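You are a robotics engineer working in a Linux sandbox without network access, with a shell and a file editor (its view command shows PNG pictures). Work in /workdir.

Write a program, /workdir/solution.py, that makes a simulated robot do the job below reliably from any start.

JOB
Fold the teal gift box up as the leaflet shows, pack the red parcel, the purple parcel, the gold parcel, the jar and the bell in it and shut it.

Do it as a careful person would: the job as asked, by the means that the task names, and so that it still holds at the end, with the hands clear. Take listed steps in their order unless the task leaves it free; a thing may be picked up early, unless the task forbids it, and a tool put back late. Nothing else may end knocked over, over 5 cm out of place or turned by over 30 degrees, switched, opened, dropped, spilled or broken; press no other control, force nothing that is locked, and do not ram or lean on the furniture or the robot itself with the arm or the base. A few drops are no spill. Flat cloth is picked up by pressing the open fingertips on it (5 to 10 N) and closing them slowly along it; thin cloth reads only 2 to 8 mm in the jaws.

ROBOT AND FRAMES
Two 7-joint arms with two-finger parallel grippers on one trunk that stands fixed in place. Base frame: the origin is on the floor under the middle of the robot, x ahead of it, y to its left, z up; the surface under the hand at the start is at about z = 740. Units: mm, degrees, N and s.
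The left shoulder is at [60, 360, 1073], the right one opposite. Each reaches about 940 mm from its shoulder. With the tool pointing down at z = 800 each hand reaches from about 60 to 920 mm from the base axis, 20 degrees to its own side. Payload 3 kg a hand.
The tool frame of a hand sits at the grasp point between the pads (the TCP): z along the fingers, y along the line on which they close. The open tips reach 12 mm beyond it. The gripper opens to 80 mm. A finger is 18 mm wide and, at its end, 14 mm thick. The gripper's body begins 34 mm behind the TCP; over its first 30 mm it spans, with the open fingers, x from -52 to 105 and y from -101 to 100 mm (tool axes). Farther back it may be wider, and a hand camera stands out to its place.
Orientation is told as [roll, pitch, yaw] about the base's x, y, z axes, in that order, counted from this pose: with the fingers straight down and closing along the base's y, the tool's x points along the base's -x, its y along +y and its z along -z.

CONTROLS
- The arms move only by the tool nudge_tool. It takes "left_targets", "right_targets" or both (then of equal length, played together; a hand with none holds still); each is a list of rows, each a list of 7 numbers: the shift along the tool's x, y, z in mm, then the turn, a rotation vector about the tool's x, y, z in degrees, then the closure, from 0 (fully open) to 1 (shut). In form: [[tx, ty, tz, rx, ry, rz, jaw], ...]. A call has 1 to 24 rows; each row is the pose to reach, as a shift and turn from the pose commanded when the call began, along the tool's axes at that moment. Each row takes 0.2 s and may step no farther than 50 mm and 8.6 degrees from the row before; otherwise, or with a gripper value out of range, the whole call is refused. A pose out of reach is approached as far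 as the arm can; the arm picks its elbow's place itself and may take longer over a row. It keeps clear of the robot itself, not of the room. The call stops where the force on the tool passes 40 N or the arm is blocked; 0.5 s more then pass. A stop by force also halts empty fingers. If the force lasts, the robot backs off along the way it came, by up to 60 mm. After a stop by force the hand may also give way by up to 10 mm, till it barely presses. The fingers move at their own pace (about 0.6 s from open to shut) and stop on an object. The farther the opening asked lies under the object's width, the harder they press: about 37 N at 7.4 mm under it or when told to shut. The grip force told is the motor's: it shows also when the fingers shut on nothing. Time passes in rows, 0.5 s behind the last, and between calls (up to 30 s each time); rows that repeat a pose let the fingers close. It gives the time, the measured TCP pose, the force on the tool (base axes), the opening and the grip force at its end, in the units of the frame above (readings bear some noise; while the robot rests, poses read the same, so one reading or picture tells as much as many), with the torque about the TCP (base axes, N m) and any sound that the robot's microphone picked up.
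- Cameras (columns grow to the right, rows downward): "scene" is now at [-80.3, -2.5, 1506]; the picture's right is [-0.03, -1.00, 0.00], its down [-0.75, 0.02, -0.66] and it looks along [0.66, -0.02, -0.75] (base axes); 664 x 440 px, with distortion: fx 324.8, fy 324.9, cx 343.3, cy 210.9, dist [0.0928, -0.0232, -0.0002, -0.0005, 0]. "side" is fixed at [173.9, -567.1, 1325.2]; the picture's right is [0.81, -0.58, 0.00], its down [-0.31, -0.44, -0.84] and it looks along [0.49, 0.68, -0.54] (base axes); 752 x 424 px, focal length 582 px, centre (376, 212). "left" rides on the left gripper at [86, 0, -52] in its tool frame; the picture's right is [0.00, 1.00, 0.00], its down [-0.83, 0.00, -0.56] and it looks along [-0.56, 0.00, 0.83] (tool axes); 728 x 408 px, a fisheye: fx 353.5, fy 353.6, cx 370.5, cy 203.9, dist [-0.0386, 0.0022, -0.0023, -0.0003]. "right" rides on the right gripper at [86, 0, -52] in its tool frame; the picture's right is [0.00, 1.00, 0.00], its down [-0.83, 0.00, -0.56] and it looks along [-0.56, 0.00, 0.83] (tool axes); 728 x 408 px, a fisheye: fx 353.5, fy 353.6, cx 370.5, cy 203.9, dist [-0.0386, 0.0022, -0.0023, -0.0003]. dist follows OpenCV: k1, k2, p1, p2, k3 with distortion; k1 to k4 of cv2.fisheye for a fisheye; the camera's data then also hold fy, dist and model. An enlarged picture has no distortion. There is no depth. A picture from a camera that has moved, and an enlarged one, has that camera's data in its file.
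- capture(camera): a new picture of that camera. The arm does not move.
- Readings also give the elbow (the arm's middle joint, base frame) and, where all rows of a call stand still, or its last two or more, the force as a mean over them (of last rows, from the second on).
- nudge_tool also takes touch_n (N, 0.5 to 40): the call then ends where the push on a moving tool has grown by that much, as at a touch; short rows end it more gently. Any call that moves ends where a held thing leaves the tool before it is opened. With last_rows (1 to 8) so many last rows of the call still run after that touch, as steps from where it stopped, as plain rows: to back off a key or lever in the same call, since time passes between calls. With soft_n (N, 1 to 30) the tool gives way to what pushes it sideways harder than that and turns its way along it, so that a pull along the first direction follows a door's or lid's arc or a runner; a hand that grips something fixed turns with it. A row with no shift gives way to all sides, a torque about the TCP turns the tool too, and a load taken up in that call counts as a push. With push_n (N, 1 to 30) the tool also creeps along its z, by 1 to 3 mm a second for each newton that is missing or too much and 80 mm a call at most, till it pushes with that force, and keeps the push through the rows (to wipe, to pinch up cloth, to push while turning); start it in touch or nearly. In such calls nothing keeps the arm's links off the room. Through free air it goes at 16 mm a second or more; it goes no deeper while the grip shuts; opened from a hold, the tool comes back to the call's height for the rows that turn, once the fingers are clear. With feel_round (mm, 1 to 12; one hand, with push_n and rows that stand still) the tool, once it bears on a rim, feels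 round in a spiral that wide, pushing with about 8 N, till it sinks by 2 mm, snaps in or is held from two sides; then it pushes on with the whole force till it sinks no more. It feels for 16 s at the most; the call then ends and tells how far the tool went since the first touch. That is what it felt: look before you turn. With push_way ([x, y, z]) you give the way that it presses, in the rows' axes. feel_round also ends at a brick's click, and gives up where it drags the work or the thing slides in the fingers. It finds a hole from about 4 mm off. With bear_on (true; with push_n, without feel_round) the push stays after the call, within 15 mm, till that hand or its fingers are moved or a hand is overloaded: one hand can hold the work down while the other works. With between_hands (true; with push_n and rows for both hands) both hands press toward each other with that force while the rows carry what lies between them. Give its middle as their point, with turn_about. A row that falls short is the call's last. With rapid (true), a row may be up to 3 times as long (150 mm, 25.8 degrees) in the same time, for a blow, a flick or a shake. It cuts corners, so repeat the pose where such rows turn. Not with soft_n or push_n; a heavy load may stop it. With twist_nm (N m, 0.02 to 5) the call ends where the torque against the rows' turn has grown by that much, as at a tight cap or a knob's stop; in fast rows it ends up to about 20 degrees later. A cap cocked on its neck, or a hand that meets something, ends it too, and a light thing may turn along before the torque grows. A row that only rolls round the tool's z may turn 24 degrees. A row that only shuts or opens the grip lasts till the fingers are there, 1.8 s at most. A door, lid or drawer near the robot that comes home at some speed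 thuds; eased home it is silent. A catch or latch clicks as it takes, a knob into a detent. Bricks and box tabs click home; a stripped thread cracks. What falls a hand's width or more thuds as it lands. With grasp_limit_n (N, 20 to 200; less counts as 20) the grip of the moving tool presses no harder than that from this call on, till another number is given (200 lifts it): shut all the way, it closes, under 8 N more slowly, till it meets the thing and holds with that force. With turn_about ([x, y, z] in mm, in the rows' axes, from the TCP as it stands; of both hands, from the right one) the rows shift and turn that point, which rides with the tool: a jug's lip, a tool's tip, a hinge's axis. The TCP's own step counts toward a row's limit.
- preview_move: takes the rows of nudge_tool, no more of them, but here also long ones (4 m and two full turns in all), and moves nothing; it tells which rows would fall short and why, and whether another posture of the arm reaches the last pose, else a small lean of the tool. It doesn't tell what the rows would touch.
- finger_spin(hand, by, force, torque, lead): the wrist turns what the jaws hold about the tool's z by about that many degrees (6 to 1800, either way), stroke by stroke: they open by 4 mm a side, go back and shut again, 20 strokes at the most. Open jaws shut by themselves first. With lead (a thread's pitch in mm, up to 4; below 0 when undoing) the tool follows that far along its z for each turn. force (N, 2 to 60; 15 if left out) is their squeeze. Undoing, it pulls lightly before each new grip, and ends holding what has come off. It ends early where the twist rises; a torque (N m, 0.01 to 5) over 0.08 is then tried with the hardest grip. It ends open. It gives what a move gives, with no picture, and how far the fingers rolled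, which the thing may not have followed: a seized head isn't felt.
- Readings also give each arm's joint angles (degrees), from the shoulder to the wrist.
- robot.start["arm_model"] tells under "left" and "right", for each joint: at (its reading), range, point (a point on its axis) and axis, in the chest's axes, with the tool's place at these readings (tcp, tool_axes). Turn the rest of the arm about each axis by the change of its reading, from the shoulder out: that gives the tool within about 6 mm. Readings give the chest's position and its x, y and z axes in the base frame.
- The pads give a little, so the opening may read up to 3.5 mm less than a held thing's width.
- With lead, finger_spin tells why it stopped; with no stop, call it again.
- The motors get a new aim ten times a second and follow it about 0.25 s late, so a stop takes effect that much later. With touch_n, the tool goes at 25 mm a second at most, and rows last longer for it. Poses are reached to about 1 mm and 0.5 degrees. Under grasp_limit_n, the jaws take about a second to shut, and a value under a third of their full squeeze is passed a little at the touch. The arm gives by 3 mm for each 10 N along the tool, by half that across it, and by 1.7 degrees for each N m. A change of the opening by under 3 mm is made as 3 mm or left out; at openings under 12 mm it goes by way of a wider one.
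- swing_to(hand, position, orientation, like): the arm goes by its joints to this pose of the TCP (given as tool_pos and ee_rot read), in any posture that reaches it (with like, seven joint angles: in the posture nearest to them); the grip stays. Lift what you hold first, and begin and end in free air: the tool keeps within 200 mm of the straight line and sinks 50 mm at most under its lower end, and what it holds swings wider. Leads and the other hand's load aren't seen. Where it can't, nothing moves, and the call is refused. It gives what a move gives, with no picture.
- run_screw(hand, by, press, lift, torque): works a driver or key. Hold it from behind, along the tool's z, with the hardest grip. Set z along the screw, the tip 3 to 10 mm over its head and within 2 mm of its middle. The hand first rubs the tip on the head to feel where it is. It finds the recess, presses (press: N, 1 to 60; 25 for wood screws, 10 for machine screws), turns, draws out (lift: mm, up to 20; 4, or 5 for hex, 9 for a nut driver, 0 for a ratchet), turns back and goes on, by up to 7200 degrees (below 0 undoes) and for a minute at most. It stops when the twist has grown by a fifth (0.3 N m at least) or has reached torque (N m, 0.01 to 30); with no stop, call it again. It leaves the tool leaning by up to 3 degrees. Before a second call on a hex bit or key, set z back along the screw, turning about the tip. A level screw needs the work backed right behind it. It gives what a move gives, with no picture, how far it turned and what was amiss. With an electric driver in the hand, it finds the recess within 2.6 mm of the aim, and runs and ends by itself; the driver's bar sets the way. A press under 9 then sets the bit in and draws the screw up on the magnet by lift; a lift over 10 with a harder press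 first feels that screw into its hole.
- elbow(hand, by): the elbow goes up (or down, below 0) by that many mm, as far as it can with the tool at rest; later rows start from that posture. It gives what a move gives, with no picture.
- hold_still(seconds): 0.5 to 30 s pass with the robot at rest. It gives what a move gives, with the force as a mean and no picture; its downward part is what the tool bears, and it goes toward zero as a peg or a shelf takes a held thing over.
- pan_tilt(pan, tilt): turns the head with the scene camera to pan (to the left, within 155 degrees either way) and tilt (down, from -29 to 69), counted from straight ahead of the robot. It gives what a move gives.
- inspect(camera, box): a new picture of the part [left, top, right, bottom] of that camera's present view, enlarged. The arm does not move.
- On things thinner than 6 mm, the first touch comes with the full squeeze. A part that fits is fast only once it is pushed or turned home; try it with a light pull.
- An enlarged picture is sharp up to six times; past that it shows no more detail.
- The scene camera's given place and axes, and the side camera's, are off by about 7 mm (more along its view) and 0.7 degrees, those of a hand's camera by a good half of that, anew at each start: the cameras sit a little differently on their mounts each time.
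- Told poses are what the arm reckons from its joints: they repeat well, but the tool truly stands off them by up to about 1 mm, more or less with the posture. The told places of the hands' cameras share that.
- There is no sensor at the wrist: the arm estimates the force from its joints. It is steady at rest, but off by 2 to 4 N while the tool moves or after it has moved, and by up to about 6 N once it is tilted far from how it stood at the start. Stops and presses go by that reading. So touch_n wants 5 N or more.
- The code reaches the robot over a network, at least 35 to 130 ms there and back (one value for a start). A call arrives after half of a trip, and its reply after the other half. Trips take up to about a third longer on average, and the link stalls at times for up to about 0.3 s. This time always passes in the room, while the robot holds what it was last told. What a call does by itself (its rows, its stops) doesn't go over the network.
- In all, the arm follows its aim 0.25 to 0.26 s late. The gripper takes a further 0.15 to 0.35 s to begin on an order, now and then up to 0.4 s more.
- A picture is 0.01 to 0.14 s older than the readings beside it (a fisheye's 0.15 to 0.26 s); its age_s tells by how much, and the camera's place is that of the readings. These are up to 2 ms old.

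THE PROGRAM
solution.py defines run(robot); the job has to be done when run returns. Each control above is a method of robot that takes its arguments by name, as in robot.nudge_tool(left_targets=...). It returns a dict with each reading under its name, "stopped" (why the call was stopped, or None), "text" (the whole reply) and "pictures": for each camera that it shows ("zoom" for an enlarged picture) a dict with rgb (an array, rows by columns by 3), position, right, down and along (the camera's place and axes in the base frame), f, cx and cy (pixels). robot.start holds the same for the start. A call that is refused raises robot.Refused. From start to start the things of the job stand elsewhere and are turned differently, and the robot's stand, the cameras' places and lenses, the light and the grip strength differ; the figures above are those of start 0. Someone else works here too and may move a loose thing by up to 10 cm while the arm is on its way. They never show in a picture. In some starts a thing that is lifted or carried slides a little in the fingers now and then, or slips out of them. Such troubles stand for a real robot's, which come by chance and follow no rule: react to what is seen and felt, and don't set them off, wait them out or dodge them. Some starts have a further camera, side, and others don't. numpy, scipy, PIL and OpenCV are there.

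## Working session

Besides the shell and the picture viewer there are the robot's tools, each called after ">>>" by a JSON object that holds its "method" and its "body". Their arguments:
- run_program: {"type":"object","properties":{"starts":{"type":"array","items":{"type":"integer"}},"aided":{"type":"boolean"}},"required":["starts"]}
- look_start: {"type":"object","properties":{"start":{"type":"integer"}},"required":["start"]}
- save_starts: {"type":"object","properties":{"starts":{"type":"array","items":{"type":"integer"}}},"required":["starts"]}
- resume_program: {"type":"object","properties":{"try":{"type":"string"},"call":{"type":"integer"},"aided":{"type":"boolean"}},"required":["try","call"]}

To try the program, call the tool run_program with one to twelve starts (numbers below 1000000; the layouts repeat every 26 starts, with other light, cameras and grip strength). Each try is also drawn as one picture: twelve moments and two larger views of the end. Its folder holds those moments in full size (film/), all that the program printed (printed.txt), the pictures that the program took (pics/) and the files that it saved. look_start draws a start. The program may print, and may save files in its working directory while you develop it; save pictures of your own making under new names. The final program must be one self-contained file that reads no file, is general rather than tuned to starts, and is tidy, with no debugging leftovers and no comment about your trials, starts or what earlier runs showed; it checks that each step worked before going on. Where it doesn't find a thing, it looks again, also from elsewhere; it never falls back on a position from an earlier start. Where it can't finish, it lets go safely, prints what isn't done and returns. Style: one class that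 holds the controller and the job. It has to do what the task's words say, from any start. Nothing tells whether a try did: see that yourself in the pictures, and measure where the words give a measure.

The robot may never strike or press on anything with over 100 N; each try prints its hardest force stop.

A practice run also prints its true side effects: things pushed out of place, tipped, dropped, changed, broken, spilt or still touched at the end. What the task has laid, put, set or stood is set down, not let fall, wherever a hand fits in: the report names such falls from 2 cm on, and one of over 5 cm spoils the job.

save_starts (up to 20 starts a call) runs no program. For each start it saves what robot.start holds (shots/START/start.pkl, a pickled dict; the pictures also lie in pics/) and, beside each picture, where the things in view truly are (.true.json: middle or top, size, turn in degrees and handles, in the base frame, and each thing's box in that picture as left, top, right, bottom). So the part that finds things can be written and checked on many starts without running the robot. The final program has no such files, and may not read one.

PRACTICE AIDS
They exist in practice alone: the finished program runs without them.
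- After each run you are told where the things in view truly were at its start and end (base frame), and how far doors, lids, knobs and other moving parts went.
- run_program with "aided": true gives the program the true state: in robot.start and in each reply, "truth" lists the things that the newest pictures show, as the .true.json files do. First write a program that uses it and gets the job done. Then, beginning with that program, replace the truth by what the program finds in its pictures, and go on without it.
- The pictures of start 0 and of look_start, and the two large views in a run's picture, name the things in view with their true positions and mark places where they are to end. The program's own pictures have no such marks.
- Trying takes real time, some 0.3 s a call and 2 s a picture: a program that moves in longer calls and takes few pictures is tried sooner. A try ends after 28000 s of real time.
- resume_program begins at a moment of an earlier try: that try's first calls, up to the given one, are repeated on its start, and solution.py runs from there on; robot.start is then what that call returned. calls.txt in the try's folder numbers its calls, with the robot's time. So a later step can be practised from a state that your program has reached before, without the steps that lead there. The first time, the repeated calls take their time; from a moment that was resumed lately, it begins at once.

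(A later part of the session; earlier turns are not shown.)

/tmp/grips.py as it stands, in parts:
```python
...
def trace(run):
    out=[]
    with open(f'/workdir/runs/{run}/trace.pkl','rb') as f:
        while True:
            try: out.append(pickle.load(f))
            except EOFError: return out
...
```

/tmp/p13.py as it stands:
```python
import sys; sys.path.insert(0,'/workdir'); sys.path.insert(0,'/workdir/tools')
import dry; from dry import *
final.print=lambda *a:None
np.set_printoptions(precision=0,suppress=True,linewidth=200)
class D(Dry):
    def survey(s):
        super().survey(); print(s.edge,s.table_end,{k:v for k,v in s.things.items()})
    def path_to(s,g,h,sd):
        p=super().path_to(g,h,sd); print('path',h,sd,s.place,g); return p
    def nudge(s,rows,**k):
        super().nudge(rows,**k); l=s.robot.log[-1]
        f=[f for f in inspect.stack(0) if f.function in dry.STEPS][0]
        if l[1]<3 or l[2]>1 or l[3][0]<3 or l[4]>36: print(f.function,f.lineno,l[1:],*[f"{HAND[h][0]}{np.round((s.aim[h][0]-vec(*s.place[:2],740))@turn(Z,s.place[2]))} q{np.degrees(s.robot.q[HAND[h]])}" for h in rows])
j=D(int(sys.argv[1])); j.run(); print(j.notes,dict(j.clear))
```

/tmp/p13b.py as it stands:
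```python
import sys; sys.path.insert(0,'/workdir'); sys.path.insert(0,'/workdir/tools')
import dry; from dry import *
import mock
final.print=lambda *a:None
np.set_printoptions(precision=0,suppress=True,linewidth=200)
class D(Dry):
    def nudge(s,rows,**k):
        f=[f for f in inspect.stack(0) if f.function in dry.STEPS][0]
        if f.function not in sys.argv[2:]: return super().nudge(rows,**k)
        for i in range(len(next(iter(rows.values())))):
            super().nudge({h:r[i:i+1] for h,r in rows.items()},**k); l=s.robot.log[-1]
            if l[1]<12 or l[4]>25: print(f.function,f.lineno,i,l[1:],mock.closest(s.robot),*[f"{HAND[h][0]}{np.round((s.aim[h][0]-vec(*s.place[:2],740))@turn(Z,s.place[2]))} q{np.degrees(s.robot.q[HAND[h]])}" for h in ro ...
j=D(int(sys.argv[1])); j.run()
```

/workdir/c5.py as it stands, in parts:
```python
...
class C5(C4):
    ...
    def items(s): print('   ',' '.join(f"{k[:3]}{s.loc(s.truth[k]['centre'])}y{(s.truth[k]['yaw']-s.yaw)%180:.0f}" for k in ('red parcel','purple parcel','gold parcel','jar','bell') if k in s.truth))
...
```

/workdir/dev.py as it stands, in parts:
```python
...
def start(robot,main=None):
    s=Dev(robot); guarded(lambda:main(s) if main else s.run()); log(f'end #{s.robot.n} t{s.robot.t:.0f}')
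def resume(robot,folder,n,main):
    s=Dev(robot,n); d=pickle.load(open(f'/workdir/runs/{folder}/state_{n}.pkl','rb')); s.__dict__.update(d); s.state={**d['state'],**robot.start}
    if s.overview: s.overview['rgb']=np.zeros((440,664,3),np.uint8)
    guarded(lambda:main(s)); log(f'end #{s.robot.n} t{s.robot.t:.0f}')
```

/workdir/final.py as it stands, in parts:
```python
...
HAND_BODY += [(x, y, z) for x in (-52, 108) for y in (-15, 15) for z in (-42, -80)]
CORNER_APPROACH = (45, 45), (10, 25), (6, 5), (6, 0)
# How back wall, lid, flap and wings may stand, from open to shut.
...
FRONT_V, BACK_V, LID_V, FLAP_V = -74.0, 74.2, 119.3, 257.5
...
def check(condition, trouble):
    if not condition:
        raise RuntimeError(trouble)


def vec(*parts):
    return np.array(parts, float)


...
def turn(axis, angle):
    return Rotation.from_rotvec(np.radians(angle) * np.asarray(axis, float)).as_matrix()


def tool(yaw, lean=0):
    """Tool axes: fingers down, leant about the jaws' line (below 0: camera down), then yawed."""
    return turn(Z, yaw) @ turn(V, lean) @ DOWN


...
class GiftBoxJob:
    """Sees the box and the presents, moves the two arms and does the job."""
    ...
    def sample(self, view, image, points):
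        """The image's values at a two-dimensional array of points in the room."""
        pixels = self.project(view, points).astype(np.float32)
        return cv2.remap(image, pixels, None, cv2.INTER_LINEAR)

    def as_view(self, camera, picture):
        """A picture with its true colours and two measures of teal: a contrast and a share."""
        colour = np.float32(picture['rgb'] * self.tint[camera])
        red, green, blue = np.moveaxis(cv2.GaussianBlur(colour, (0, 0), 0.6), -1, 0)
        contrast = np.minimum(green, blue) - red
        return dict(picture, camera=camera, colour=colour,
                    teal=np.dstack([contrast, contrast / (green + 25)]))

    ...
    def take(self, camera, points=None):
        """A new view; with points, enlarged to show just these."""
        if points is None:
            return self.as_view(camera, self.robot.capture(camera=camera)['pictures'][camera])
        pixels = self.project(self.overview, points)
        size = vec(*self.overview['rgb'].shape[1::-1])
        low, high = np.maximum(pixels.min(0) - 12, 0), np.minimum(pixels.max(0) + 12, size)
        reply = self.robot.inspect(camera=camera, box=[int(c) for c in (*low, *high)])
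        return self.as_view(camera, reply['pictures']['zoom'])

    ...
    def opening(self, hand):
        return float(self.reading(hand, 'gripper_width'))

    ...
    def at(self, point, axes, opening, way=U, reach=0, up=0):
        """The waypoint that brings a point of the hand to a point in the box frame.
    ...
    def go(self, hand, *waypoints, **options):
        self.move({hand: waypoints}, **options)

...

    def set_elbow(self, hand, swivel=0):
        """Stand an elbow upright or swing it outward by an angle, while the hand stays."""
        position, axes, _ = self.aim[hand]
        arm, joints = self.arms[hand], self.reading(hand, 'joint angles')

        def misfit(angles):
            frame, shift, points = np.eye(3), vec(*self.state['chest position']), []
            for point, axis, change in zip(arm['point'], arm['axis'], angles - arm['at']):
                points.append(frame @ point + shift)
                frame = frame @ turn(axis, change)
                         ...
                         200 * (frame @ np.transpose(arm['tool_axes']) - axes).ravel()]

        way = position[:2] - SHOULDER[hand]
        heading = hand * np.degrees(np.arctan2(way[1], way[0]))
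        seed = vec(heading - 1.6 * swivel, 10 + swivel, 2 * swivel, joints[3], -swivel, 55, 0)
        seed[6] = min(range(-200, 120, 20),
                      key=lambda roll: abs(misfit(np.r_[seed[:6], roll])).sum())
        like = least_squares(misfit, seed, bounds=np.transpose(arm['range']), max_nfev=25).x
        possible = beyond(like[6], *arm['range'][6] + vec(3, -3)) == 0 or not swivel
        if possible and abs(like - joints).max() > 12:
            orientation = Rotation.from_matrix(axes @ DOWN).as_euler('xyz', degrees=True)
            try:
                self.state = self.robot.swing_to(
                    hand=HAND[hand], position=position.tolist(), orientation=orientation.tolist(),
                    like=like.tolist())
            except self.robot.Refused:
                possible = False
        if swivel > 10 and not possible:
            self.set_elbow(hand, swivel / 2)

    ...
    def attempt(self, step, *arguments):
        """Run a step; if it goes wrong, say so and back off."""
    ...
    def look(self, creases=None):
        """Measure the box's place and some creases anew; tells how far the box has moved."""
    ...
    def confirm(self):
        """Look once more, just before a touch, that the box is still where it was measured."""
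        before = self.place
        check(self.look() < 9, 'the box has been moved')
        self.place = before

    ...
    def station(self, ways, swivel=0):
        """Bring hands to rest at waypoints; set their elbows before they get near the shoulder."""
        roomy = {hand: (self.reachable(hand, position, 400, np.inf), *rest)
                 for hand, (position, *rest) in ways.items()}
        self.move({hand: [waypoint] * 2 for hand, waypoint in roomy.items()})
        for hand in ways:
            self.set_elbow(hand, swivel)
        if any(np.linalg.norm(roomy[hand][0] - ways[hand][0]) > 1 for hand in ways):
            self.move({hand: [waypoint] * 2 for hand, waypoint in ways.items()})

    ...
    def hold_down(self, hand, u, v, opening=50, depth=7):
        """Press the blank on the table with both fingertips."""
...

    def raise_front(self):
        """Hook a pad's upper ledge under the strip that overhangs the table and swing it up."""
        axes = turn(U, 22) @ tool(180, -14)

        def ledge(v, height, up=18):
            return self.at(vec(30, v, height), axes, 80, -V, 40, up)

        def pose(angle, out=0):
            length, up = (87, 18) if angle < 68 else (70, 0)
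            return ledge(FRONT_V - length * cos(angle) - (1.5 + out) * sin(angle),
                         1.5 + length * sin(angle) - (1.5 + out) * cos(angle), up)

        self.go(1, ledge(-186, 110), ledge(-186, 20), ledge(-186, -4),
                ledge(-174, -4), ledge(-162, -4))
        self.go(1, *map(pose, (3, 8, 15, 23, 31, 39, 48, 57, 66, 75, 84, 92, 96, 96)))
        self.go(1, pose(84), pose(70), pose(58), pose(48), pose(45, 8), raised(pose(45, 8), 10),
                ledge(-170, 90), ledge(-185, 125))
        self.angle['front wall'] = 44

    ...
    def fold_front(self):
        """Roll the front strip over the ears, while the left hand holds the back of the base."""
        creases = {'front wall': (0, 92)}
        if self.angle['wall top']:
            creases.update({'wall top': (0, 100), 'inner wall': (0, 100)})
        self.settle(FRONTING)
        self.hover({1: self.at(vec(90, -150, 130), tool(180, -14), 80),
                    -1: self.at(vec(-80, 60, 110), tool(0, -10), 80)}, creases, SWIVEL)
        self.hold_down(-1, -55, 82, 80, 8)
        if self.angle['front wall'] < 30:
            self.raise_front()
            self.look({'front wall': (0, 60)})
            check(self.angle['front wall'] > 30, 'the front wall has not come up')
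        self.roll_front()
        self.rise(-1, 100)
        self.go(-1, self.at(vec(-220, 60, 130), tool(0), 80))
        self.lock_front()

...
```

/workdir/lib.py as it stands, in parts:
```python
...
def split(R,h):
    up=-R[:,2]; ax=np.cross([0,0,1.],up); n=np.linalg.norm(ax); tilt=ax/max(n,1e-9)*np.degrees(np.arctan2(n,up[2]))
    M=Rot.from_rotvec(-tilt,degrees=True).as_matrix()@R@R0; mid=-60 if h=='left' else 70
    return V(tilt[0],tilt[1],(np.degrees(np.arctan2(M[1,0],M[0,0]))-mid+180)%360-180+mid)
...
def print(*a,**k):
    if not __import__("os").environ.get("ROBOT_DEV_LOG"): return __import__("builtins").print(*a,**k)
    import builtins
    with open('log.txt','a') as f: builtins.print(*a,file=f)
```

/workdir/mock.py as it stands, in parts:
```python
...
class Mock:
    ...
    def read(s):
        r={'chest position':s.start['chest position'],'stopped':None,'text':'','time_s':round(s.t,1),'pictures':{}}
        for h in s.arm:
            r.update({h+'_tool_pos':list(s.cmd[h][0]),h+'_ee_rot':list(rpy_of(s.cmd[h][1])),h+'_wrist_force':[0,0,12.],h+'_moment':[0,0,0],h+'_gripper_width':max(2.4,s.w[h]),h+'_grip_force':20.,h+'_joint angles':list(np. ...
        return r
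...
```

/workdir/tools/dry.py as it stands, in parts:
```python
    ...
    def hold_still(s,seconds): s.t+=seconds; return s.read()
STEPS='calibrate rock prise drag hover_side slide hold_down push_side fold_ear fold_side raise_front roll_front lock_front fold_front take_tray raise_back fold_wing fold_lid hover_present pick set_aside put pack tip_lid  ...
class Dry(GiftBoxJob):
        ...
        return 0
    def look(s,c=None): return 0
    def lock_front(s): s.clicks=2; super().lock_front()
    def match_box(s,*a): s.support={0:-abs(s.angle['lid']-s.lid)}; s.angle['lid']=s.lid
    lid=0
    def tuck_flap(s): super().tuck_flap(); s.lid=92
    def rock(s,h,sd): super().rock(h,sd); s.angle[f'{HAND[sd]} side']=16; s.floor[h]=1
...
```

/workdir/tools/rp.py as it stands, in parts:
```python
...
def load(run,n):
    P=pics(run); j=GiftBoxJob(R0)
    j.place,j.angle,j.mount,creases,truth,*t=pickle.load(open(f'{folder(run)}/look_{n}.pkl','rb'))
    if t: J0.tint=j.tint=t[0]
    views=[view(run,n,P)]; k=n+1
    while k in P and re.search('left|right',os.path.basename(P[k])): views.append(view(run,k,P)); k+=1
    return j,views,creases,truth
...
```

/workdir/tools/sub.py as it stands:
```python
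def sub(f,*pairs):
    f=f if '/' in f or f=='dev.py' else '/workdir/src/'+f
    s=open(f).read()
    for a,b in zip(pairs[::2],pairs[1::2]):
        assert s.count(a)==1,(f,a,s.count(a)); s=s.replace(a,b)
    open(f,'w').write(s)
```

```bash
cd /workdir; export OMP_NUM_THREADS=1 OPENBLAS_NUM_THREADS=1
python - <<'E'
import sys; sys.path.insert(0,'/workdir/tools')
from sub import sub
sub('f_find.py','position, 400, np.inf)','position, 400 * (swivel > 0), np.inf)')
sub('e_move.py','''vec(3, -3)) == 0 or not swivel''','''vec(15, -15)) == 0 or not swivel''')
sub('e_move.py','''        if swivel > 10 and not possible:
            self.set_elbow(hand, swivel / 2)''','''        if swivel and not possible:
            self.set_elbow(hand, max(swivel - 17, 0))''')
sub('e_move.py','''        """Stand an elbow upright or swing it outward by an angle, while the hand stays."""''','''        """Stand an elbow upright or swing it outward by up to an angle, while the hand stays."""''')
s=open('/workdir/tools/dry.py').read()
if 'def set_elbow' not in s:
    s=s.replace("    def look(s,c=None): return 0\n","    def look(s,c=None): return 0\n    def set_elbow(s,h,sw=0):\n        if sys._getframe(1).f_code.co_name=='set_elbow': s.notes.append(f'sw{h}:{sw}')\n        super().set_elbow(h,sw)\n")
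    open('/workdir/tools/dry.py','w').write(s)
E
python tools/build.py; awk 'length>100' final.py; python /tmp/p13.py 13 | cut -c1-300; (python tools/dry.py > /tmp/dry_109.txt 2>&1 &) 
```

```text
207.66842231354187 -276.0 {'left side': (array([ 208., 1001.,    0.]), array([900., 500.,  60.]), 0), 'leaflet': (array([834., 136.,  -1.]), array([203., 215., 270.]), 0.35)}
path 1 -1.0 [394. 174.  19.] [323. 120. -90.]
path 1 1.0 [323. 105. -90.] [323. 120. -90.]
fold_ear 1041 (53, 0, (2, 'rj7'), 24) r[120. -67.  36.] q[  1.  32.  49. 146. -64.  26. 107.]
path 1 1.0 [323. 125. -90.] [ 308.  208. -120.]
drag 845 (209, 0, (0, 'rj7'), 12) r[122.  -0.  37.] q[ 42.  28.  22. 135. -29.  22. 119.]
drag 846 (201, 0, (0, 'rj7'), 6) r[122.  -0. 112.] q[ 34.  17.  32. 137. -19.  30. 111.]
hover_side 963 (205, 0, (1, 'rj7'), 8) r[135.  -0. 117.] q[ 16.  19.  49. 139. -28.  31. 118.]
path 1 1.0 [ 308.  208. -120.] [318. 168. -90.]
fold_wing 1259 (96, 0, (26, 'rj6'), 45) r[133. 151. 124.] q[ 36.  28.  12. 116. 112.   5. -89.]
['R[322 120]m-13', 'r>red [ 748 -204]', 'R[322 120]m-3', 'r>jar[508 -96]', 'R[322 120]m11', 'path m11', 'R[322 120]m11', 'r[ 307  208 -120]m15', 'path m22', 'F[317 168]m17', 'sw1:16', 'sw1:0', 'path m19', 'L[317 192]m17', 'l>gold[ 340 -108]'] {'settle': (24, 'leaflet'), 'hover_side': (53, 'gold'), '
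```

>>> {"method": "run_program", "body": {"starts": [13], "aided": true}}

```text
start 13: the program ran to its end; ended at 629 s after 366 calls; force stops 0; side effects: none; picture: runs/109_start13/film.png
truly, at the start (base frame, mm): teal gift box middle [402.0, 179.0, 741.0], turned 19.0 degrees; red parcel middle [299.0, -54.0, 757.0], turned -152.0 degrees; teal gift box inside top [401.0, 180.0, 743.0], turned 19.0 degrees; purple parcel middle [625.0, -159.0, 757.0], turned -20.0 degrees; gold parcel middle [253.0, -198.0, 757.0], turned 94.0 degrees; jar middle [460.0, -80.0, 756.0], turned -15.0 degrees; bell middle [456.0, -173.0, 757.0], turned 2.0 degrees; wooden elephant middle [514.0, -452.0, 791.0], turned -86.0 degrees; red saddle middle [398.0, -345.0, 760.0], turned -5.0 degrees; wish box leaflet middle [716.0, 140.0, 873.0], turned -91.0 degrees; teal gift box right front ear middle [570.0, 132.0, 741.0], turned to -0.0 degrees (shut 90.0, open 0.0); teal gift box right side middle [538.0, 226.0, 741.0], turned to 0.0 degrees (shut 90.0, open 0.0); red wheel with axle middle [398.0, -470.0, 768.0], turned -69.0 degrees; teal gift box front wall middle [433.0, 87.0, 741.0], turned to -0.0 degrees (shut 90.0, open 0.0); teal gift box wall top middle [441.0, 63.0, 741.0], turned to -0.0 degrees (shut 90.0, open 0.0); teal gift box inner wall middle [450.0, 39.0, 741.0], turned to 0.0 degrees (shut 90.0, open 0.0)
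truly, at the end (base frame, mm): teal gift box middle [313.0, 152.0, 742.0], turned -90.0 degrees; red parcel middle [747.0, -204.0, 757.0], turned -151.0 degrees; teal gift box inside top [314.0, 152.0, 743.0], turned -90.0 degrees; purple parcel middle [625.0, -159.0, 757.0], turned -20.0 degrees; gold parcel middle [253.0, -198.0, 757.0], turned 94.0 degrees; jar middle [508.0, -84.0, 757.0], turned -15.0 degrees; bell middle [456.0, -173.0, 757.0], turned 2.0 degrees; wooden elephant middle [514.0, -452.0, 791.0], turned -86.0 degrees; red wheel with axle middle [398.0, -470.0, 768.0], turned -69.0 degrees; red wheel with axle middle [318.0, -470.0, 768.0], turned -69.0 degrees; red saddle middle [398.0, -345.0, 760.0], turned -5.0 degrees; toy elephant cart leaflet middle [737.0, -670.0, 873.0], turned -90.0 degrees; hamper tray middle [453.0, 740.0, 755.0], turned -90.0 degrees; folded teal t-shirt middle [451.0, 785.0, 754.0], turned -90.0 degrees; yellow seat middle [303.0, -345.0, 751.0], turned 3.0 degrees; teal gift box left lid wing middle [503.0, 286.0, 742.0], turned to 0.9 degrees (shut 90.0, open 0.0)
truly, parts that move: teal gift box right front ear turns from 90 (shut) to 0 (open) degrees: -0 at the start, -76.3 to 158.8 on the way, 88.5 at the end; teal gift box right side turns from 90 (shut) to 0 (open) degrees: 0 at the start, 0 to 160 on the way, 87.4 at the end; teal gift box front wall turns from 90 (shut) to 0 (open) degrees: -0 at the start, -0.1 to 0.6 on the way, 0.4 at the end; teal gift box wall top turns from 90 (shut) to 0 (open) degrees: -0 at the start, -0 to -0 on the way, 0 at the end; teal gift box inner wall turns from 90 (shut) to 0 (open) degrees: 0 at the start, 0 to 0.7 on the way, 0.6 at the end; teal gift box right lid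 wing turns from 90 (shut) to 0 (open) degrees: 0 at the start, 0 to 0.5 on the way, 0.5 at the end; teal gift box lid flap turns from 90 (shut) to 0 (open) degrees: 0 at the start, 0 to 0 on the way, 0 at the end; teal gift box right back ear turns from 90 (shut) to 0 (open) degrees: 0 at the start, -76.3 to 158.7 on the way, 88.5 at the end
```

```bash
cd /workdir; grep -vE 'conf ' runs/109_start13/log.txt | cut -c1-170 | sed -n '18,200p'; cut -c1-260 /tmp/dry_109.txt
```

```text
  #101 look (317 115 -90) d(0 -0 0) sh0.92 err(-0.9 0.3 0.1) LS58/58
  stay (317 115 -90) margin 8 edge 207
  #105 look (317 115 -90) d(-0 -0 0) sh0.70 err(-1.1 0.2 0.3) RS3/1
#106 t170 rock 1 1
  #118 look (317 124 -90) d(-1 0 -0) sh0.67 err(-2.0 0.3 0.0) RS13/16
#119 t194 prise 1 1
  #130 look (319 107 -91) d(-1 2 -1) sh0.68 err(-1.7 -0.0 -0.2) RS58/60
#131 t208 fold_side 1
  #134 look (319 106 -91) d(0 -0 -0) sh0.91 err(-1.3 -0.1 -0.3) LS57/58 RS61/60
  place (317 120 -90) margin 12 edge 207
  #138 look (319 107 -91) d(-0 -0 0) sh0.67 err(-1.6 -0.1 -0.2) RS58/60
  #149 look (318 125 -91) d(0 0 -1) sh0.91 err(-1.0 0.8 -0.6) LS57/58 RS61/60
  stay (318 125 -91) margin 13 edge 207
  #155 look (318 125 -91) d(-0 -0 0) sh0.74 err(-1.2 0.6 -0.6) RS59/60
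  #185 look (318 127 -91) d(-2 0 -0) sh0.70 err(-1.2 -0.1 0.2) RS91/92 RF89/89 RB91/89
#187 t309 fold_side -1
  #191 look (318 127 -91) d(0 0 0) sh0.81 err(-1.0 0.1 0.2) LS57/57
  place (307 208 -120) margin 11 edge 207
  #195 look (318 127 -91) d(-0 -0 0) sh0.63 err(-1.3 0.1 0.4) RS92/92
  #207 look (307 209 -120) d(-0 -1 -0) sh0.77 err(-1.1 0.4 -0.1) LS56/57
  stay (307 209 -120) margin 11 edge 207
  #214 look (304 209 -120) d(1 -3 -0) sh0.58 err(-1.0 -1.8 -0.2) LS56/57
  #243 look (303 209 -120) d(1 -1 0) sh0.54 err(-1.6 -2.4 -0.0) LS92/92 LB88/89 LF94/91
#245 t413 fold_front 
  #250 look (305 208 -120) d(-0 2 0) sh0.76 err(-1.7 -0.3 0.2) 
  place (312 152 -90) margin 18 edge 207
  #255 look (305 209 -120) d(-1 -0 0) sh0.51 err(-2.7 -0.5 0.4) RS88/88
  #267 look (313 153 -90) d(-1 1 -0) sh0.80 err(-0.5 0.4 -0.0) 
  stay (313 153 -90) margin 17 edge 207
  #274 look (313 153 -90) d(-0 -1 -0) sh0.65 err(-0.9 -0.1 -0.0) FW-0/0
  #285 raise_front:1095 STOP  short by 9.0 mm and 0.0 degrees)
!! fold_front: a pose is out of reach
#287 t483 fold_front 
  #292 look (313 152 -90) d(0 1 0) sh0.80 err(-0.5 0.4 -0.0) 
  stay (313 152 -90) margin 17 edge 207
  #299 look (313 153 -90) d(-0 -0 0) sh0.64 err(-0.9 -0.0 0.0) FW0/0
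  #310 raise_front:1095 STOP  short by 9.0 mm and 0.0 degrees)
!! fold_front: a pose is out of reach
#312 t525 fold_front 
  #317 look (313 152 -90) d(0 0 0) sh0.80 err(-0.5 0.4 0.0) 
  stay (313 152 -90) margin 17 edge 207
  #324 look (313 153 -90) d(-0 -1 0) sh0.66 err(-0.9 -0.3 0.0) FW-0/0
  #335 raise_front:1095 STOP  short by 9.0 mm and 0.0 degrees)
!! fold_front: a pose is out of reach
#337 t569 fold_front 
  #342 look (313 152 -90) d(1 1 -0) sh0.80 err(-0.3 0.4 0.0) 
  stay (313 152 -90) margin 17 edge 207
  #349 look (313 153 -90) d(-1 -1 -0) sh0.63 err(-0.9 -0.3 -0.0) FW-0/0
  #360 raise_front:1095 STOP  short by 9.0 mm and 0.0 degrees)
!! fold_front: a pose is out of reach
#362 t612 park -1 1
!! Not done: fold and lock the front wall; fold the back wall, flap and wings; pack the presents; shut the box
end #366 t629
0 t613 sw34 edge 409 R[489 216]m16 path m19 R[489 216]m16 push_side[gap8]
1 t715 sw33 edge 463 R[523 224]m-10 r>red [640 -96] R[523 224]m-10 r>purp[712   0] R[523 224]m18 path m21 R[523 224]m18 L[508 192]m-3 r>purp[580 -12] P[543 208]m15 r>gold[676 -84] pick[lid5] set_aside[lid4] push_side[gap8]
2 t609 sw33 edge 360 R[489 216]m18 path m20 R[489 216]m18 push_side[gap8]
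3 t626 sw34 edge 315 R[444 248]m15 path m25 R[444 248]m15 push_side[gap6]
4 t666 sw38 edge 409 R[469 328]m13 path m39 R[469 328]m13 L[454 336]m17 P[559 232]m4 push_side[gap8]
5 t615 sw33 edge 410 R[494 264]m17 path m22 R[494 264]m17 prise[bell2] push_side[gap8]
6 t652 sw36 edge 409 R[474 248]m14 path m22 R[474 248]m14 P[524 168]m15 r>gold[ 640 -132] push_side[gap8]
7 t652 sw39 edge 517 R[577 200]m16 path m26 R[577 200]m16 P[597 152]m39 r>gold[ 784 -168] prise[jar5] push_side[gap8]
8 t645 sw36 edge 463 R[523 232]m14 path m23 R[523 232]m14 P[543 152]m17 r>bell[ 784 -168] push_side[gap8]
9 t635 sw37 edge 418 R[488 256]m19 path m17 R[488 256]m19 P[523 160]m18 push_side[gap8]
10 t625 sw35 edge 409 R[479 200]m15 path m24 R[479 200]m15 P[489 176]m18 push_side[gap8]
11 t645 sw35 edge 463 R[523 232]m14 path m25 R[523 232]m14 P[543 200]m18 r>gold[ 664 -108] push_side[gap8] pick[jar1]
12 t705 sw39 edge 405 R[465 328]m14 path m55 R[465 328]m14 L[450 312]m15 P[485 272]m16 r>gold[604 -36] r>jar[ 640 -108] push_side[gap8]
13 t789 sw41 edge 208 R[322 120]m-13 r>red [ 748 -204] R[322 120]m-3 r>jar[508 -96] R[322 120]m11 path m11 R[322 120]m11 r[ 307  208 -120]m15 path m22 F[317 168]m17 sw1:16 sw1:0 path m19 L[317 192]m17 l>gold[ 340 -108] hover_side[rj7:1] pick[leaflet5] drag[rj7
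14 t613 sw33 edge 405 R[490 200]m19 path m28 R[490 200]m19 push_side[gap8]
15 t654 sw37 edge 463 R[523 288]m15 path m18 R[523 288]m15 L[508 280]m13 P[553 232]m14 push_side[gap8]
16 t623 sw32 edge 364 R[484 280]m15 path m19 R[484 280]m15 push_side[gap8]
17 t650 sw38 edge 463 R[523 208]m15 path m0 R[523 208]m15 L[508 232]m15 P[543 152]m25 push_side[gap8] fold_wing[left4]
18 t628 sw35 edge 463 R[523 192]m17 path m17 L[523 256]m16 P[543 232]m20 push_side[gap8] fold_wing[left4]
19 t697 sw38 edge 521 R[580 200]m-13 r>purp[ 688 -120] R[580 200]m-5 r>bell[ 676 -216] R[580 200]m16 path m44 R[580 200]m16 L[565 208]m14 P[600 184]m17 prise[red5] push_side[gap8]
20 t735 sw41 edge 562 R[621 192]m-13 r>red [ 736 -132] R[621 192]m19 path m54 R[621 192]m19 L[606 112]m-3 r>red [ 652 -108] L[606 112]m13 P[641 152]m46 r>gold[ 736 -120] S[631 216]m99 push_side[gap8] tuck_flap[gap3]
21 t623 sw35 edge 455 R[514 240]m-6 path m-6 L[499 232]m7 P[534 184]m14 push_side[gap8]
22 t586 sw31 edge 409 R[489 192]m28 path m31 push_side[gap8]
23 t628 sw36 edge 413 R[488 224]m15 path m39 R[488 224]m15 P[493 192]m20 push_side[gap8]
24 t608 sw35 edge 409 R[469 200]m17 path m31 L[489 232]m16 push_side[gap8]
25 t643 sw37 edge 360 R[455 328]m15 path m27 R[455 328]m15 P[510 216]m18 push_side[gap8]
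```

```bash
cd /workdir; cat > /tmp/txt.py <<'E'
import pickle,sys,re,numpy as np
f=open(f'/workdir/runs/{sys.argv[1]}/trace.pkl','rb'); L=[]
try:
    while 1: L.append(pickle.load(f))
except EOFError: pass
for n,tag,name,k,r in L:
    if str(n) in sys.argv[2:]:
        print(n,tag,[l[:700] for l in r['text'].split('\n') if 'short' in l or 'stopped' in l]); print({a:b for a,b in r.items() if 'elbow' in a or 'joint a' in a or 'tool_pos' in a})
E
python /tmp/txt.py 109_start13 285; sed -n '/^#269 /,/^#287 /p' runs/109_start13/full.txt | cut -c1-190
```

```text
285 raise_front:1095 ["right hand out of reach, approached as far as the arm can: row 6 (row 6: the arm would meet the robot's body; short by 9.0 mm and 0.0 degrees)"]
{'left_tool_pos': [394.7, 208.3, 755.0], 'left_joint angles': [-34.1, 31.1, 42.8, 150.7, -75.6, 21.3, -11.1], 'left_elbow': [269.1, 434.0, 1313.1], 'right_tool_pos': [165.5, 124.7, 779.0], 'right_joint angles': [23.3, 40.1, 52.0, 135.6, -102.7, 43.1, 64.9], 'right_elbow': [257.0, -204.9, 1282.0]}
#269 t462 station:734 L(-109 137 151) F(-0 -0 2) w79.8 g0 q(5 -5 8 156 19 28 -79) R(133 -73 168) F(-1 0 0) w79.6 g0 q(31 -8 36 158 28 20 -33) LB89 RF88 LW1 RS87 LS92 BW0 LID-0 RB88 FW0
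#270 t463 station:734 L(-59 118 122) F(1 -0 1) w79.8 g0 q(11 -0 12 157 26 21 -92) R(93 -150 142) F(-1 1 1) w79.6 g0 q(36 -0 43 158 20 9 -31) LB89 BW0 RF88 LID-0 LW1 LS92 IW1 WT0 FW0
#271 t466 set_elbow:632 R(93 -149 142) F(-1 -0 -0) w79.6 g0 q(-20 32 84 152 -68 26 32) LB89 BW0 RF88 LID-0 LW1 LS92 IW1 WT0 FW0
#272 t470 set_elbow:632 L(-59 118 122) F(1 -1 1) w79.8 g0 q(-75 33 82 155 -51 29 -38) LB89 BW0 RF88 LID-0 LW1 LS92 IW1 WT0 FW0
#273 t471 station:738 L(-82 60 121) F(1 1 0) w79.8 g0 q(-93 31 94 166 -53 27 -38) R(93 -150 142) F(-1 0 -0) w79.6 g0 q(-20 32 84 152 -68 26 32) LB89 LS92 RF88 BW0 LF90 IW1 WT0 FW0 LW1
  #274 look (313 153 -90) d(-0 -1 -0) sh0.65 err(-0.9 -0.1 -0.0) FW-0/0
#277 t473 hold_down:995 L(-55 82 67) F(1 0 1) w79.8 g0 q(-49 22 61 156 -58 23 -24) LB89 BW0 LS92 LID-0 RF88 LW1 RB88 LF90 IW1
  #278 conf (313 153 -90) d(-0 -0 0) sh0.59 err(-1.1 -0.2 -0.0) 
#281 t475 hold_down:997 L(-55 82 15) F(-4 -4 30) w79.8 g0 q(-34 31 43 151 -76 21 -11) LB89 BW0 LS92 LID0 LW1 RF88 RB88 LF90 IW1
  #282 conf (313 153 -90) d(0 -0 -0) sh0.53 err(-0.8 -0.2 -0.2) 
#285 t477 raise_front:1095 R(28 -147 39) F(-1 1 -1) w79.6 g0 q(23 40 52 136 -103 43 65) LB89 IW1 WT0 BW0 FW0 RF88 LS92 LID0 LW1
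  #285 raise_front:1095 STOP  short by 9.0 mm and 0.0 degrees)
!! fold_front: a pose is out of reach
#286 t480 back_off:655 L(-55 82 127) F(-0 0 0) w79.8 g0 q(-82 21 98 159 -43 31 -35) IW1 WT0 FW0 RF88 LB89 BW-0 LF90 LS92 LID0
#287 t483 back_off:655 R(40 -163 154) F(0 0 -0) w79.6 g0 q(5 17 74 144 -77 35 50) LB89 BW-0 LS92 IW1 WT0 RF88 FW0 LID0 LW1
```

```bash
cd /workdir; python - <<'E'
import cv2,json,numpy as np,pickle
import final
from final import *
s=pickle.load(open('shots/13/start.pkl','rb'))
class R: start=s
j=GiftBoxJob(R)
out=[]
for cam in ('scene','side'):
    p=s['pictures'][cam]
    if cam=='side': j.mount['side']=np.zeros(6); j.tint['side']=np.ones(3)
    v=j.as_view(cam,p)
    xs,ys=np.mgrid[500:-100:-1,600:-500:-1]; G=np.dstack([xs,ys,np.full(xs.shape,740)]).astype(float)
    im=j.sample(v,np.float32(p['rgb']),G); im=np.uint8(255*(np.clip(im,0,255)/255)**0.6).copy()
    for x in range(0,500,100): cv2.line(im,(0,500-x),(30,500-x),(255,0,0)); cv2.putText(im,str(x),(32,504-x),0,0.4,(255,0,0))
    out.append(im)
cv2.imwrite('/tmp/o13.png',np.vstack(out)[...,::-1])
E
```

```text
(no output)
```

View /tmp/o13.png

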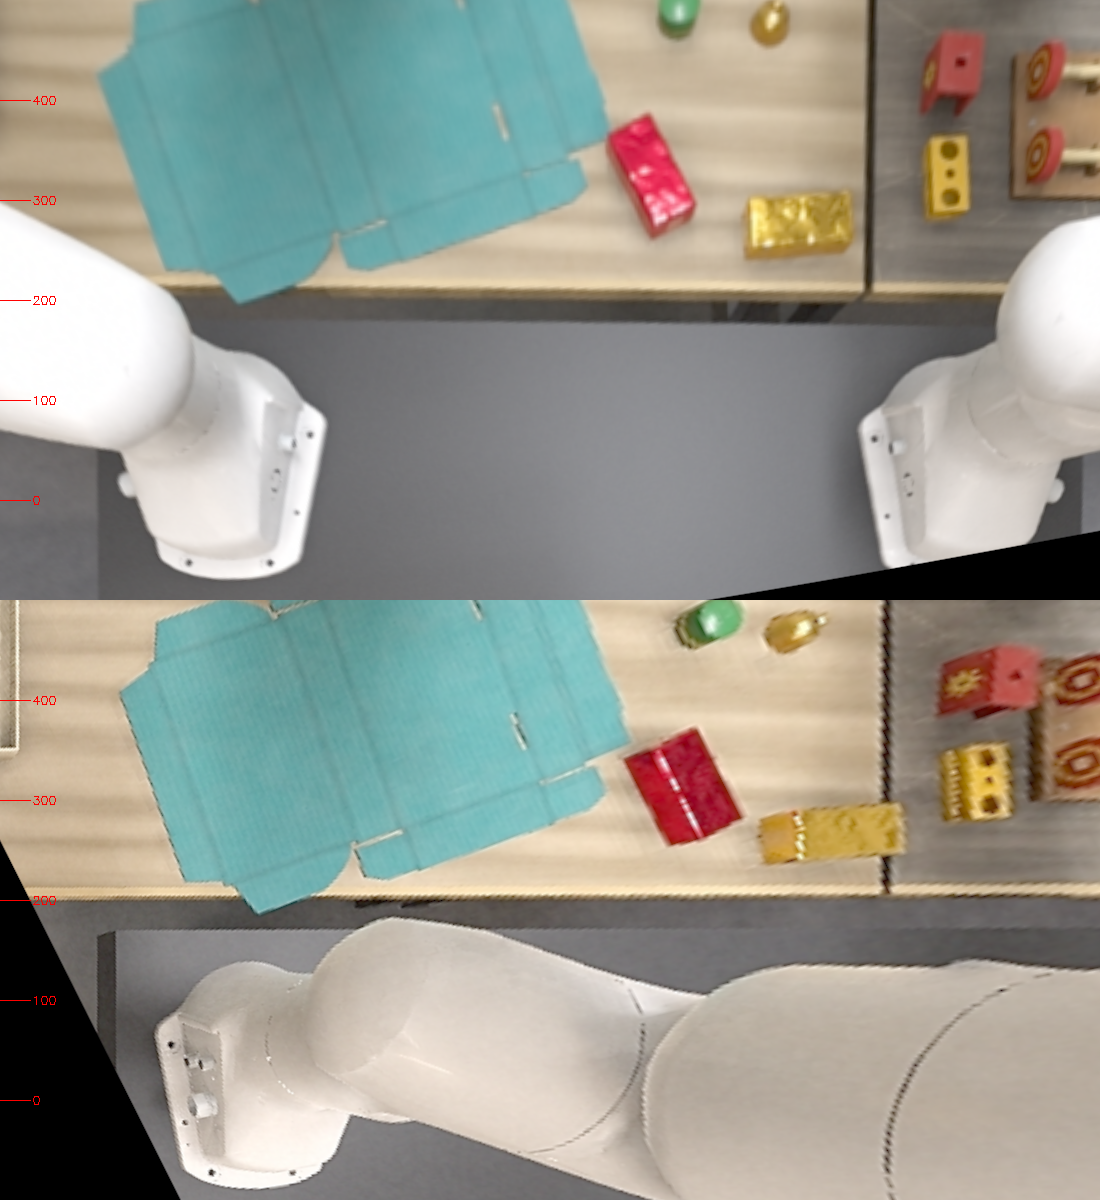

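```bash
cd /workdir; export OMP_NUM_THREADS=1 OPENBLAS_NUM_THREADS=1
python - <<'E'
import sys; sys.path.insert(0,'/workdir/tools')
from sub import sub
sub('h_front.py','''    def raise_front(self):
        """Hook a pad's upper ledge under the strip that overhangs the table and swing it up."""
''','''    def prop_front(self, *hooking):
        """Tip the blank by a back ear while the right hand gets under the strip; press it flat."""
        def pose(pitch, height, opening):
            tip = turn(U, -pitch)
            return self.at(BACK_V * V + tip @ vec(-92, -4, height), tip @ tool(0), opening)

        self.go(-1, pose(0, 100, 40), pose(0, 60, 40))
        self.confirm()
        self.go(-1, pose(0, 14, 40), *[pose(0, 14, 0)] * 3)
        check(1.2 < self.opening(-1) < 7, 'the ear is not in the grip')
        self.go(-1, pose(12, 15, 0), swing=3, holding=True)
        self.go(1, *hooking)
        self.go(-1, pose(6, 14, 0), *[pose(6, 14, 80)] * 4,
                *[pose(0, height, 80) for height in (14, 9, 5, 3, -1, -5)], swing=3)

    def raise_front(self):
        """Hook a pad's upper ledge under the strip and swing it up.

        The strip overhangs the table, unless the robot's own stand lies under it.
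        """
''','''        self.go(1, ledge(-186, 110), ledge(-186, 20), ledge(-186, -4),
                ledge(-174, -4), ledge(-162, -4))
        self.go(1, *map(pose, (3, 8, 15, 23, 31, 39, 48, 57, 66, 75, 84, 92, 96, 96)))
''','''        if self.place[0] < 420:
            self.prop_front(ledge(-186, 110), ledge(-186, 35), ledge(-170, 35), ledge(-157, 35))
        else:
            self.hold_down(-1, *FRONT_HOLD)
            self.go(1, ledge(-186, 110), ledge(-186, 20), ledge(-186, -4), ledge(-174, -4),
                    ledge(-162, -4), *map(pose, (3, 8, 15)))
        self.go(1, *map(pose, (24, 31, 39, 48, 57, 66, 75, 84, 92, 96, 96)))
''','''        self.hold_down(-1, -55, 82, 80, 8)
        if self.angle['front wall'] < 30:
            self.raise_front()
            self.look({'front wall': (0, 60)})
            check(self.angle['front wall'] > 30, 'the front wall has not come up')
''','''        if self.angle['front wall'] < 30:
            self.raise_front()
            self.look({'front wall': (0, 60)})
            check(self.angle['front wall'] > 30, 'the front wall has not come up')
        else:
            self.hold_down(-1, *FRONT_HOLD)
''')
sub('a_head.py','CORNER_APPROACH =','FRONT_HOLD = -55, 82, 80, 8\nCORNER_APPROACH =')
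E
sed -i "s/STEPS='calibrate /STEPS='prop_front calibrate /" tools/dry.py
python tools/build.py; awk 'length>100' final.py; python /tmp/feas.py "[('front',(313,152,-90)),('front',(313,130,-90))]"; python /tmp/p13b.py 13 prop_front raise_front roll_front | cut -c1-220; ls runs/109_start13/state_*; grep -n . runs/109_start13/calls.txt | sed -n '243,248p'
```

```text
front (313, 152, -90) fold_front[dq32]
front (313, 130, -90) 
prop_front 1090 2 (146, 0, (13, 'lj4'), 27) hand-body1:146 body2-body1:151 hand-body2:153 l[-92.  70.  72.] q[-65.  19.  68. 161. -57.  21. -33.]
runs/109_start13/state_0.pkl
runs/109_start13/state_106.pkl
runs/109_start13/state_11.pkl
runs/109_start13/state_119.pkl
runs/109_start13/state_131.pkl
runs/109_start13/state_187.pkl
runs/109_start13/state_19.pkl
runs/109_start13/state_245.pkl
runs/109_start13/state_287.pkl
runs/109_start13/state_312.pkl
runs/109_start13/state_337.pkl
runs/109_start13/state_34.pkl
runs/109_start13/state_362.pkl
runs/109_start13/state_47.pkl
243:243 413.0 s inspect
244:244 413.1 s capture
245:245 413.2 s capture
246:246 419.2 s nudge_tool
247:247 420.6 s nudge_tool
248:248 424.9 s swing_to
```

```bash
cd /workdir; export OMP_NUM_THREADS=1 OPENBLAS_NUM_THREADS=1
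python - <<'E'
import sys; sys.path.insert(0,'/workdir/tools')
from sub import sub
sub('h_front.py','''        if self.place[0] < 420:
''','''        arc = 3, 8, 15, 23, 31, 39, 48, 57, 66, 75, 84, 92, 96, 96
        if self.place[0] < 420:
''','''ledge(-170, 35), ledge(-157, 35))
''','''ledge(-170, 35), ledge(-157, 35))
            arc = arc[3:]
''','''            self.go(1, ledge(-186, 110), ledge(-186, 20), ledge(-186, -4), ledge(-174, -4),
                    ledge(-162, -4), *map(pose, (3, 8, 15)))
        self.go(1, *map(pose, (24, 31, 39, 48, 57, 66, 75, 84, 92, 96, 96)))
''','''            self.go(1, ledge(-186, 110), ledge(-186, 20), ledge(-186, -4),
                    ledge(-174, -4), ledge(-162, -4))
        self.go(1, *map(pose, arc))
''')
E
python tools/build.py; awk 'length>100' final.py
cat > solution.py <<'E'
import sys; sys.path.insert(0,'/workdir')
from dev import *
def rest(s,k):
    steps=[(4,s.fold_front),(4,s.fold_lid),(12,s.pack_presents),(6,s.shut)][k:]
    for n,f in steps:
        if not any(s.attempt(f) for _ in range(min(n,3))): break
def run(robot): resume(robot,'109_start13',245,lambda s:rest(s,0))
E
```

```text
(no output)
```

>>> {"method": "resume_program", "body": {"try": "109_start13", "call": 245, "aided": true}}

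```text
start 13: the program ran to its end; ended at 1164 s after 492 calls; force stops 2, the hardest at 52 N; side effects: none; picture: runs/110_start13/film.png
truly, at the start (base frame, mm): teal gift box middle [402.0, 179.0, 741.0], turned 19.0 degrees; red parcel middle [299.0, -54.0, 757.0], turned -152.0 degrees; teal gift box inside top [401.0, 180.0, 743.0], turned 19.0 degrees; purple parcel middle [625.0, -159.0, 757.0], turned -20.0 degrees; gold parcel middle [253.0, -198.0, 757.0], turned 94.0 degrees; jar middle [460.0, -80.0, 756.0], turned -15.0 degrees; bell middle [456.0, -173.0, 757.0], turned 2.0 degrees; wooden elephant middle [514.0, -452.0, 791.0], turned -86.0 degrees; red saddle middle [398.0, -345.0, 760.0], turned -5.0 degrees; wish box leaflet middle [716.0, 140.0, 873.0], turned -91.0 degrees; teal gift box right front ear middle [570.0, 132.0, 741.0], turned to -0.0 degrees (shut 90.0, open 0.0); teal gift box right side middle [538.0, 226.0, 741.0], turned to 0.0 degrees (shut 90.0, open 0.0); red wheel with axle middle [398.0, -470.0, 768.0], turned -69.0 degrees; teal gift box front wall middle [433.0, 87.0, 741.0], turned to -0.0 degrees (shut 90.0, open 0.0); teal gift box wall top middle [441.0, 63.0, 741.0], turned to -0.0 degrees (shut 90.0, open 0.0); teal gift box inner wall middle [450.0, 39.0, 741.0], turned to 0.0 degrees (shut 90.0, open 0.0)
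truly, at the end (base frame, mm): teal gift box middle [365.0, 185.0, 741.0], turned -90.0 degrees; red parcel middle [370.0, 263.0, 760.0], turned 179.0 degrees; teal gift box inside top [367.0, 185.0, 743.0], turned -90.0 degrees; purple parcel middle [368.0, 213.0, 760.0], turned -1.0 degrees; gold parcel middle [370.0, 114.0, 760.0], turned -1.0 degrees; jar middle [346.0, 162.0, 759.0], turned 2.0 degrees; bell middle [398.0, 164.0, 760.0], turned 26.0 degrees; teal gift box right front ear middle [294.0, 93.0, 764.0], turned to 89.6 degrees (shut 90.0, open 0.0); teal gift box right side middle [364.0, 64.0, 764.0], turned to 90.2 degrees (shut 90.0, open 0.0); teal gift box right lid wing middle [369.0, 68.0, 767.0], turned to 87.7 degrees (shut 90.0, open 0.0); teal gift box wall top middle [294.0, 186.0, 787.0], turned to 82.3 degrees (shut 90.0, open 0.0); teal gift box front wall middle [291.0, 186.0, 764.0], turned to 89.4 degrees (shut 90.0, open 0.0); teal gift box inner wall middle [298.0, 186.0, 765.0], turned to 96.7 degrees (shut 90.0, open 0.0); teal gift box lid flap middle [303.0, 186.0, 763.0], turned to 85.0 degrees (shut 90.0, open 0.0); teal gift box lid middle [372.0, 185.0, 784.0], turned to 94.7 degrees (shut 90.0, open 0.0); teal gift box right back ear middle [435.0, 89.0, 764.0], turned to 89.4 degrees (shut 90.0, open 0.0)
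truly, parts that move: teal gift box right front ear turns from 90 (shut) to 0 (open) degrees: -0 at the start, -76.3 to 158.8 on the way, 89.6 at the end; teal gift box right side turns from 90 (shut) to 0 (open) degrees: 0 at the start, 0 to 160 on the way, 90.2 at the end; teal gift box front wall turns from 90 (shut) to 0 (open) degrees: -0 at the start, -0.1 to 90.6 on the way, 89.4 at the end; teal gift box wall top turns from 90 (shut) to 0 (open) degrees: -0 at the start, -0 to 98.9 on the way, 82.3 at the end; teal gift box inner wall turns from 90 (shut) to 0 (open) degrees: 0 at the start, 0 to 105.8 on the way, 96.7 at the end; teal gift box right lid wing turns from 90 (shut) to 0 (open) degrees: 0 at the start, 0 to 97.7 on the way, 87.7 at the end; teal gift box lid flap turns from 90 (shut) to 0 (open) degrees: 0 at the start, -2.7 to 116.6 on the way, 85 at the end; teal gift box right back ear turns from 90 (shut) to 0 (open) degrees: 0 at the start, -76.3 to 158.7 on the way, 89.4 at the end
```

```bash
cd /workdir; grep -vE 'conf ' runs/110_start13/log.txt | cut -c1-190 | grep -vE '^  #[0-9]+ look.*[0-9]\) $'; grep -E 'prop_front|raise_front' runs/110_start13/full.txt | sed 's/ q([^)]*)//g' | cut -c1-130
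```

```text
#245 t413 fold_front 
  place (312 152 -90) margin 18 edge 207
  #255 look (305 209 -120) d(-1 -0 0) sh0.50 err(-2.9 -0.7 0.4) RS87/88
  stay (313 152 -90) margin 17 edge 207
  #274 look (313 153 -90) d(-1 -1 -0) sh0.68 err(-2.0 -0.3 -0.5) FW-0/0
  #287 look (314 152 -91) d(0 1 -0) sh0.52 err(-0.5 -0.4 -0.5) FW46/44
  #291 roll_front:1149 STOP stopped in row 7 (right hand): the force on the tool passed its limit at 52 N (the readings are from after the stop); the commanded pose is 
!! fold_front: stopped in row 7 (right hand): the force on the tool passed its limit at 52 N (the readings are from after the stop); the commanded pose is now the measured one
#293 t498 fold_front 
  place (312 152 -90) margin 18 edge 207
  #304 look (364 147 -87) d(-0 0 0) sh0.25 err(-0.2 20.4 0.0) RS91/87
  stay (320 153 -90) margin 11 edge 207
  #326 look (303 153 -90) d(-0 -17 0) sh0.25 err(-1.1 11.8 -0.1) FW54/50
  #344 roll_front:1149 STOP stopped in row 8 (right hand): the force on the tool passed its limit at 50 N (the readings are from after the stop); the commanded pose is 
!! fold_front: stopped in row 8 (right hand): the force on the tool passed its limit at 50 N (the readings are from after the stop); the commanded pose is now the measured one
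#346 t577 fold_front 
  stay (313 150 -88) margin 14 edge 207
  #358 look (312 151 -88) d(-0 -0 -0) sh0.52 err(-0.7 0.4 0.0) FW43/52
  #387 lock_front:1169 STOP stopped in row 5 (right hand): the held thing left the tool; the commanded pose is now the measured one
#395 t640 fold_lid 
  place (312 200 -90) margin 17 edge 207
  stay (314 199 -90) margin 16 edge 207
  #455 look (359 199 -90) d(0 -3 -0) sh0.57 err(-1.2 0.1 0.2) BW41/40 FL61/59 LW51/52 RW49/52
#457 t770 pack_presents 
  stay (359 199 -90) margin 25 edge 207
!! pack_presents: the gold parcel has been moved
#537 t896 pack_presents 
  stay (359 200 -90) margin 26 edge 207
#616 t994 shut 
  #626 shut? False BW37/40 LID5/0 FL/59
  place (372 192 -90) margin 16 edge 207
  stay (373 192 -90) margin 16 edge 207
  #661 shut? False BW37/40 LID4/0 FL/59
  #662 tip_lid:1593 STOP  short by 4.0 mm and 1.0 degrees)
!! shut: a pose is out of reach
  #663 back_off:656 STOP  short by 17.0 mm and 0.0 degrees)
#663 t1050 shut 
  #672 shut? False BW37/40 LID5/0 FL/59
  stay (373 191 -90) margin 16 edge 207
  #688 shut? False BW37/40 LID5/0 FL/59
  #703 look (374 192 -90) d(-0 1 0) sh0.71 err(-1.0 0.7 0.2) LID37/36
  #712 look (370 187 -90) d(3 -4 -0) sh0.69 err(-0.7 -0.1 0.1) LID70/67
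  #737 shut? True BW88/87 LID102/95 FL/85
end #737 t1159
#277 t472 prop_front:1090 L(-92 71 72) F(0 -0 1) w39.9 g0 LB89 LS92 BW0 RF88 LW1 LF90 LID-0 IW1 WT0
#281 t475 prop_front:1092 L(-92 71 26) F(1 -0 1) w2.5 g42 LB90 LS92 BW0 LW1 RF88 LF90 LID-0 IW1 WT0
#282 t477 prop_front:1094 L(-92 76 28) F(1 -1 3) w2.5 g42 LB90 LS92 BW9 RF88 LW1 IW1 WT0 LF90 LID2
#283 t479 prop_front:1095 R(28 -117 45) F(0 -0 -1) w79.6 g0 LB89 WT0 FW0 IW1 LS92 RF88 BW9 LW1 LF90
#284 t483 prop_front:1096 L(-92 70 15) F(-2 -5 31) w79.8 g2 LB89 WT7 IW5 FW18 LS92 RF88 BW0 LW1 LF90
#285 t485 raise_front:1122 R(32 -37 98) F(-0 -5 0) w80.0 g1 LB89 IW5 WT6 LS92 FW91 BW0 RF90 RS88 LW1
#286 t488 raise_front:1123 R(29 -146 134) F(-0 0 -2) w79.6 g0 LB89 LS92 IW1 BW0 WT1 LW1 FW44 LF90 RF89
```

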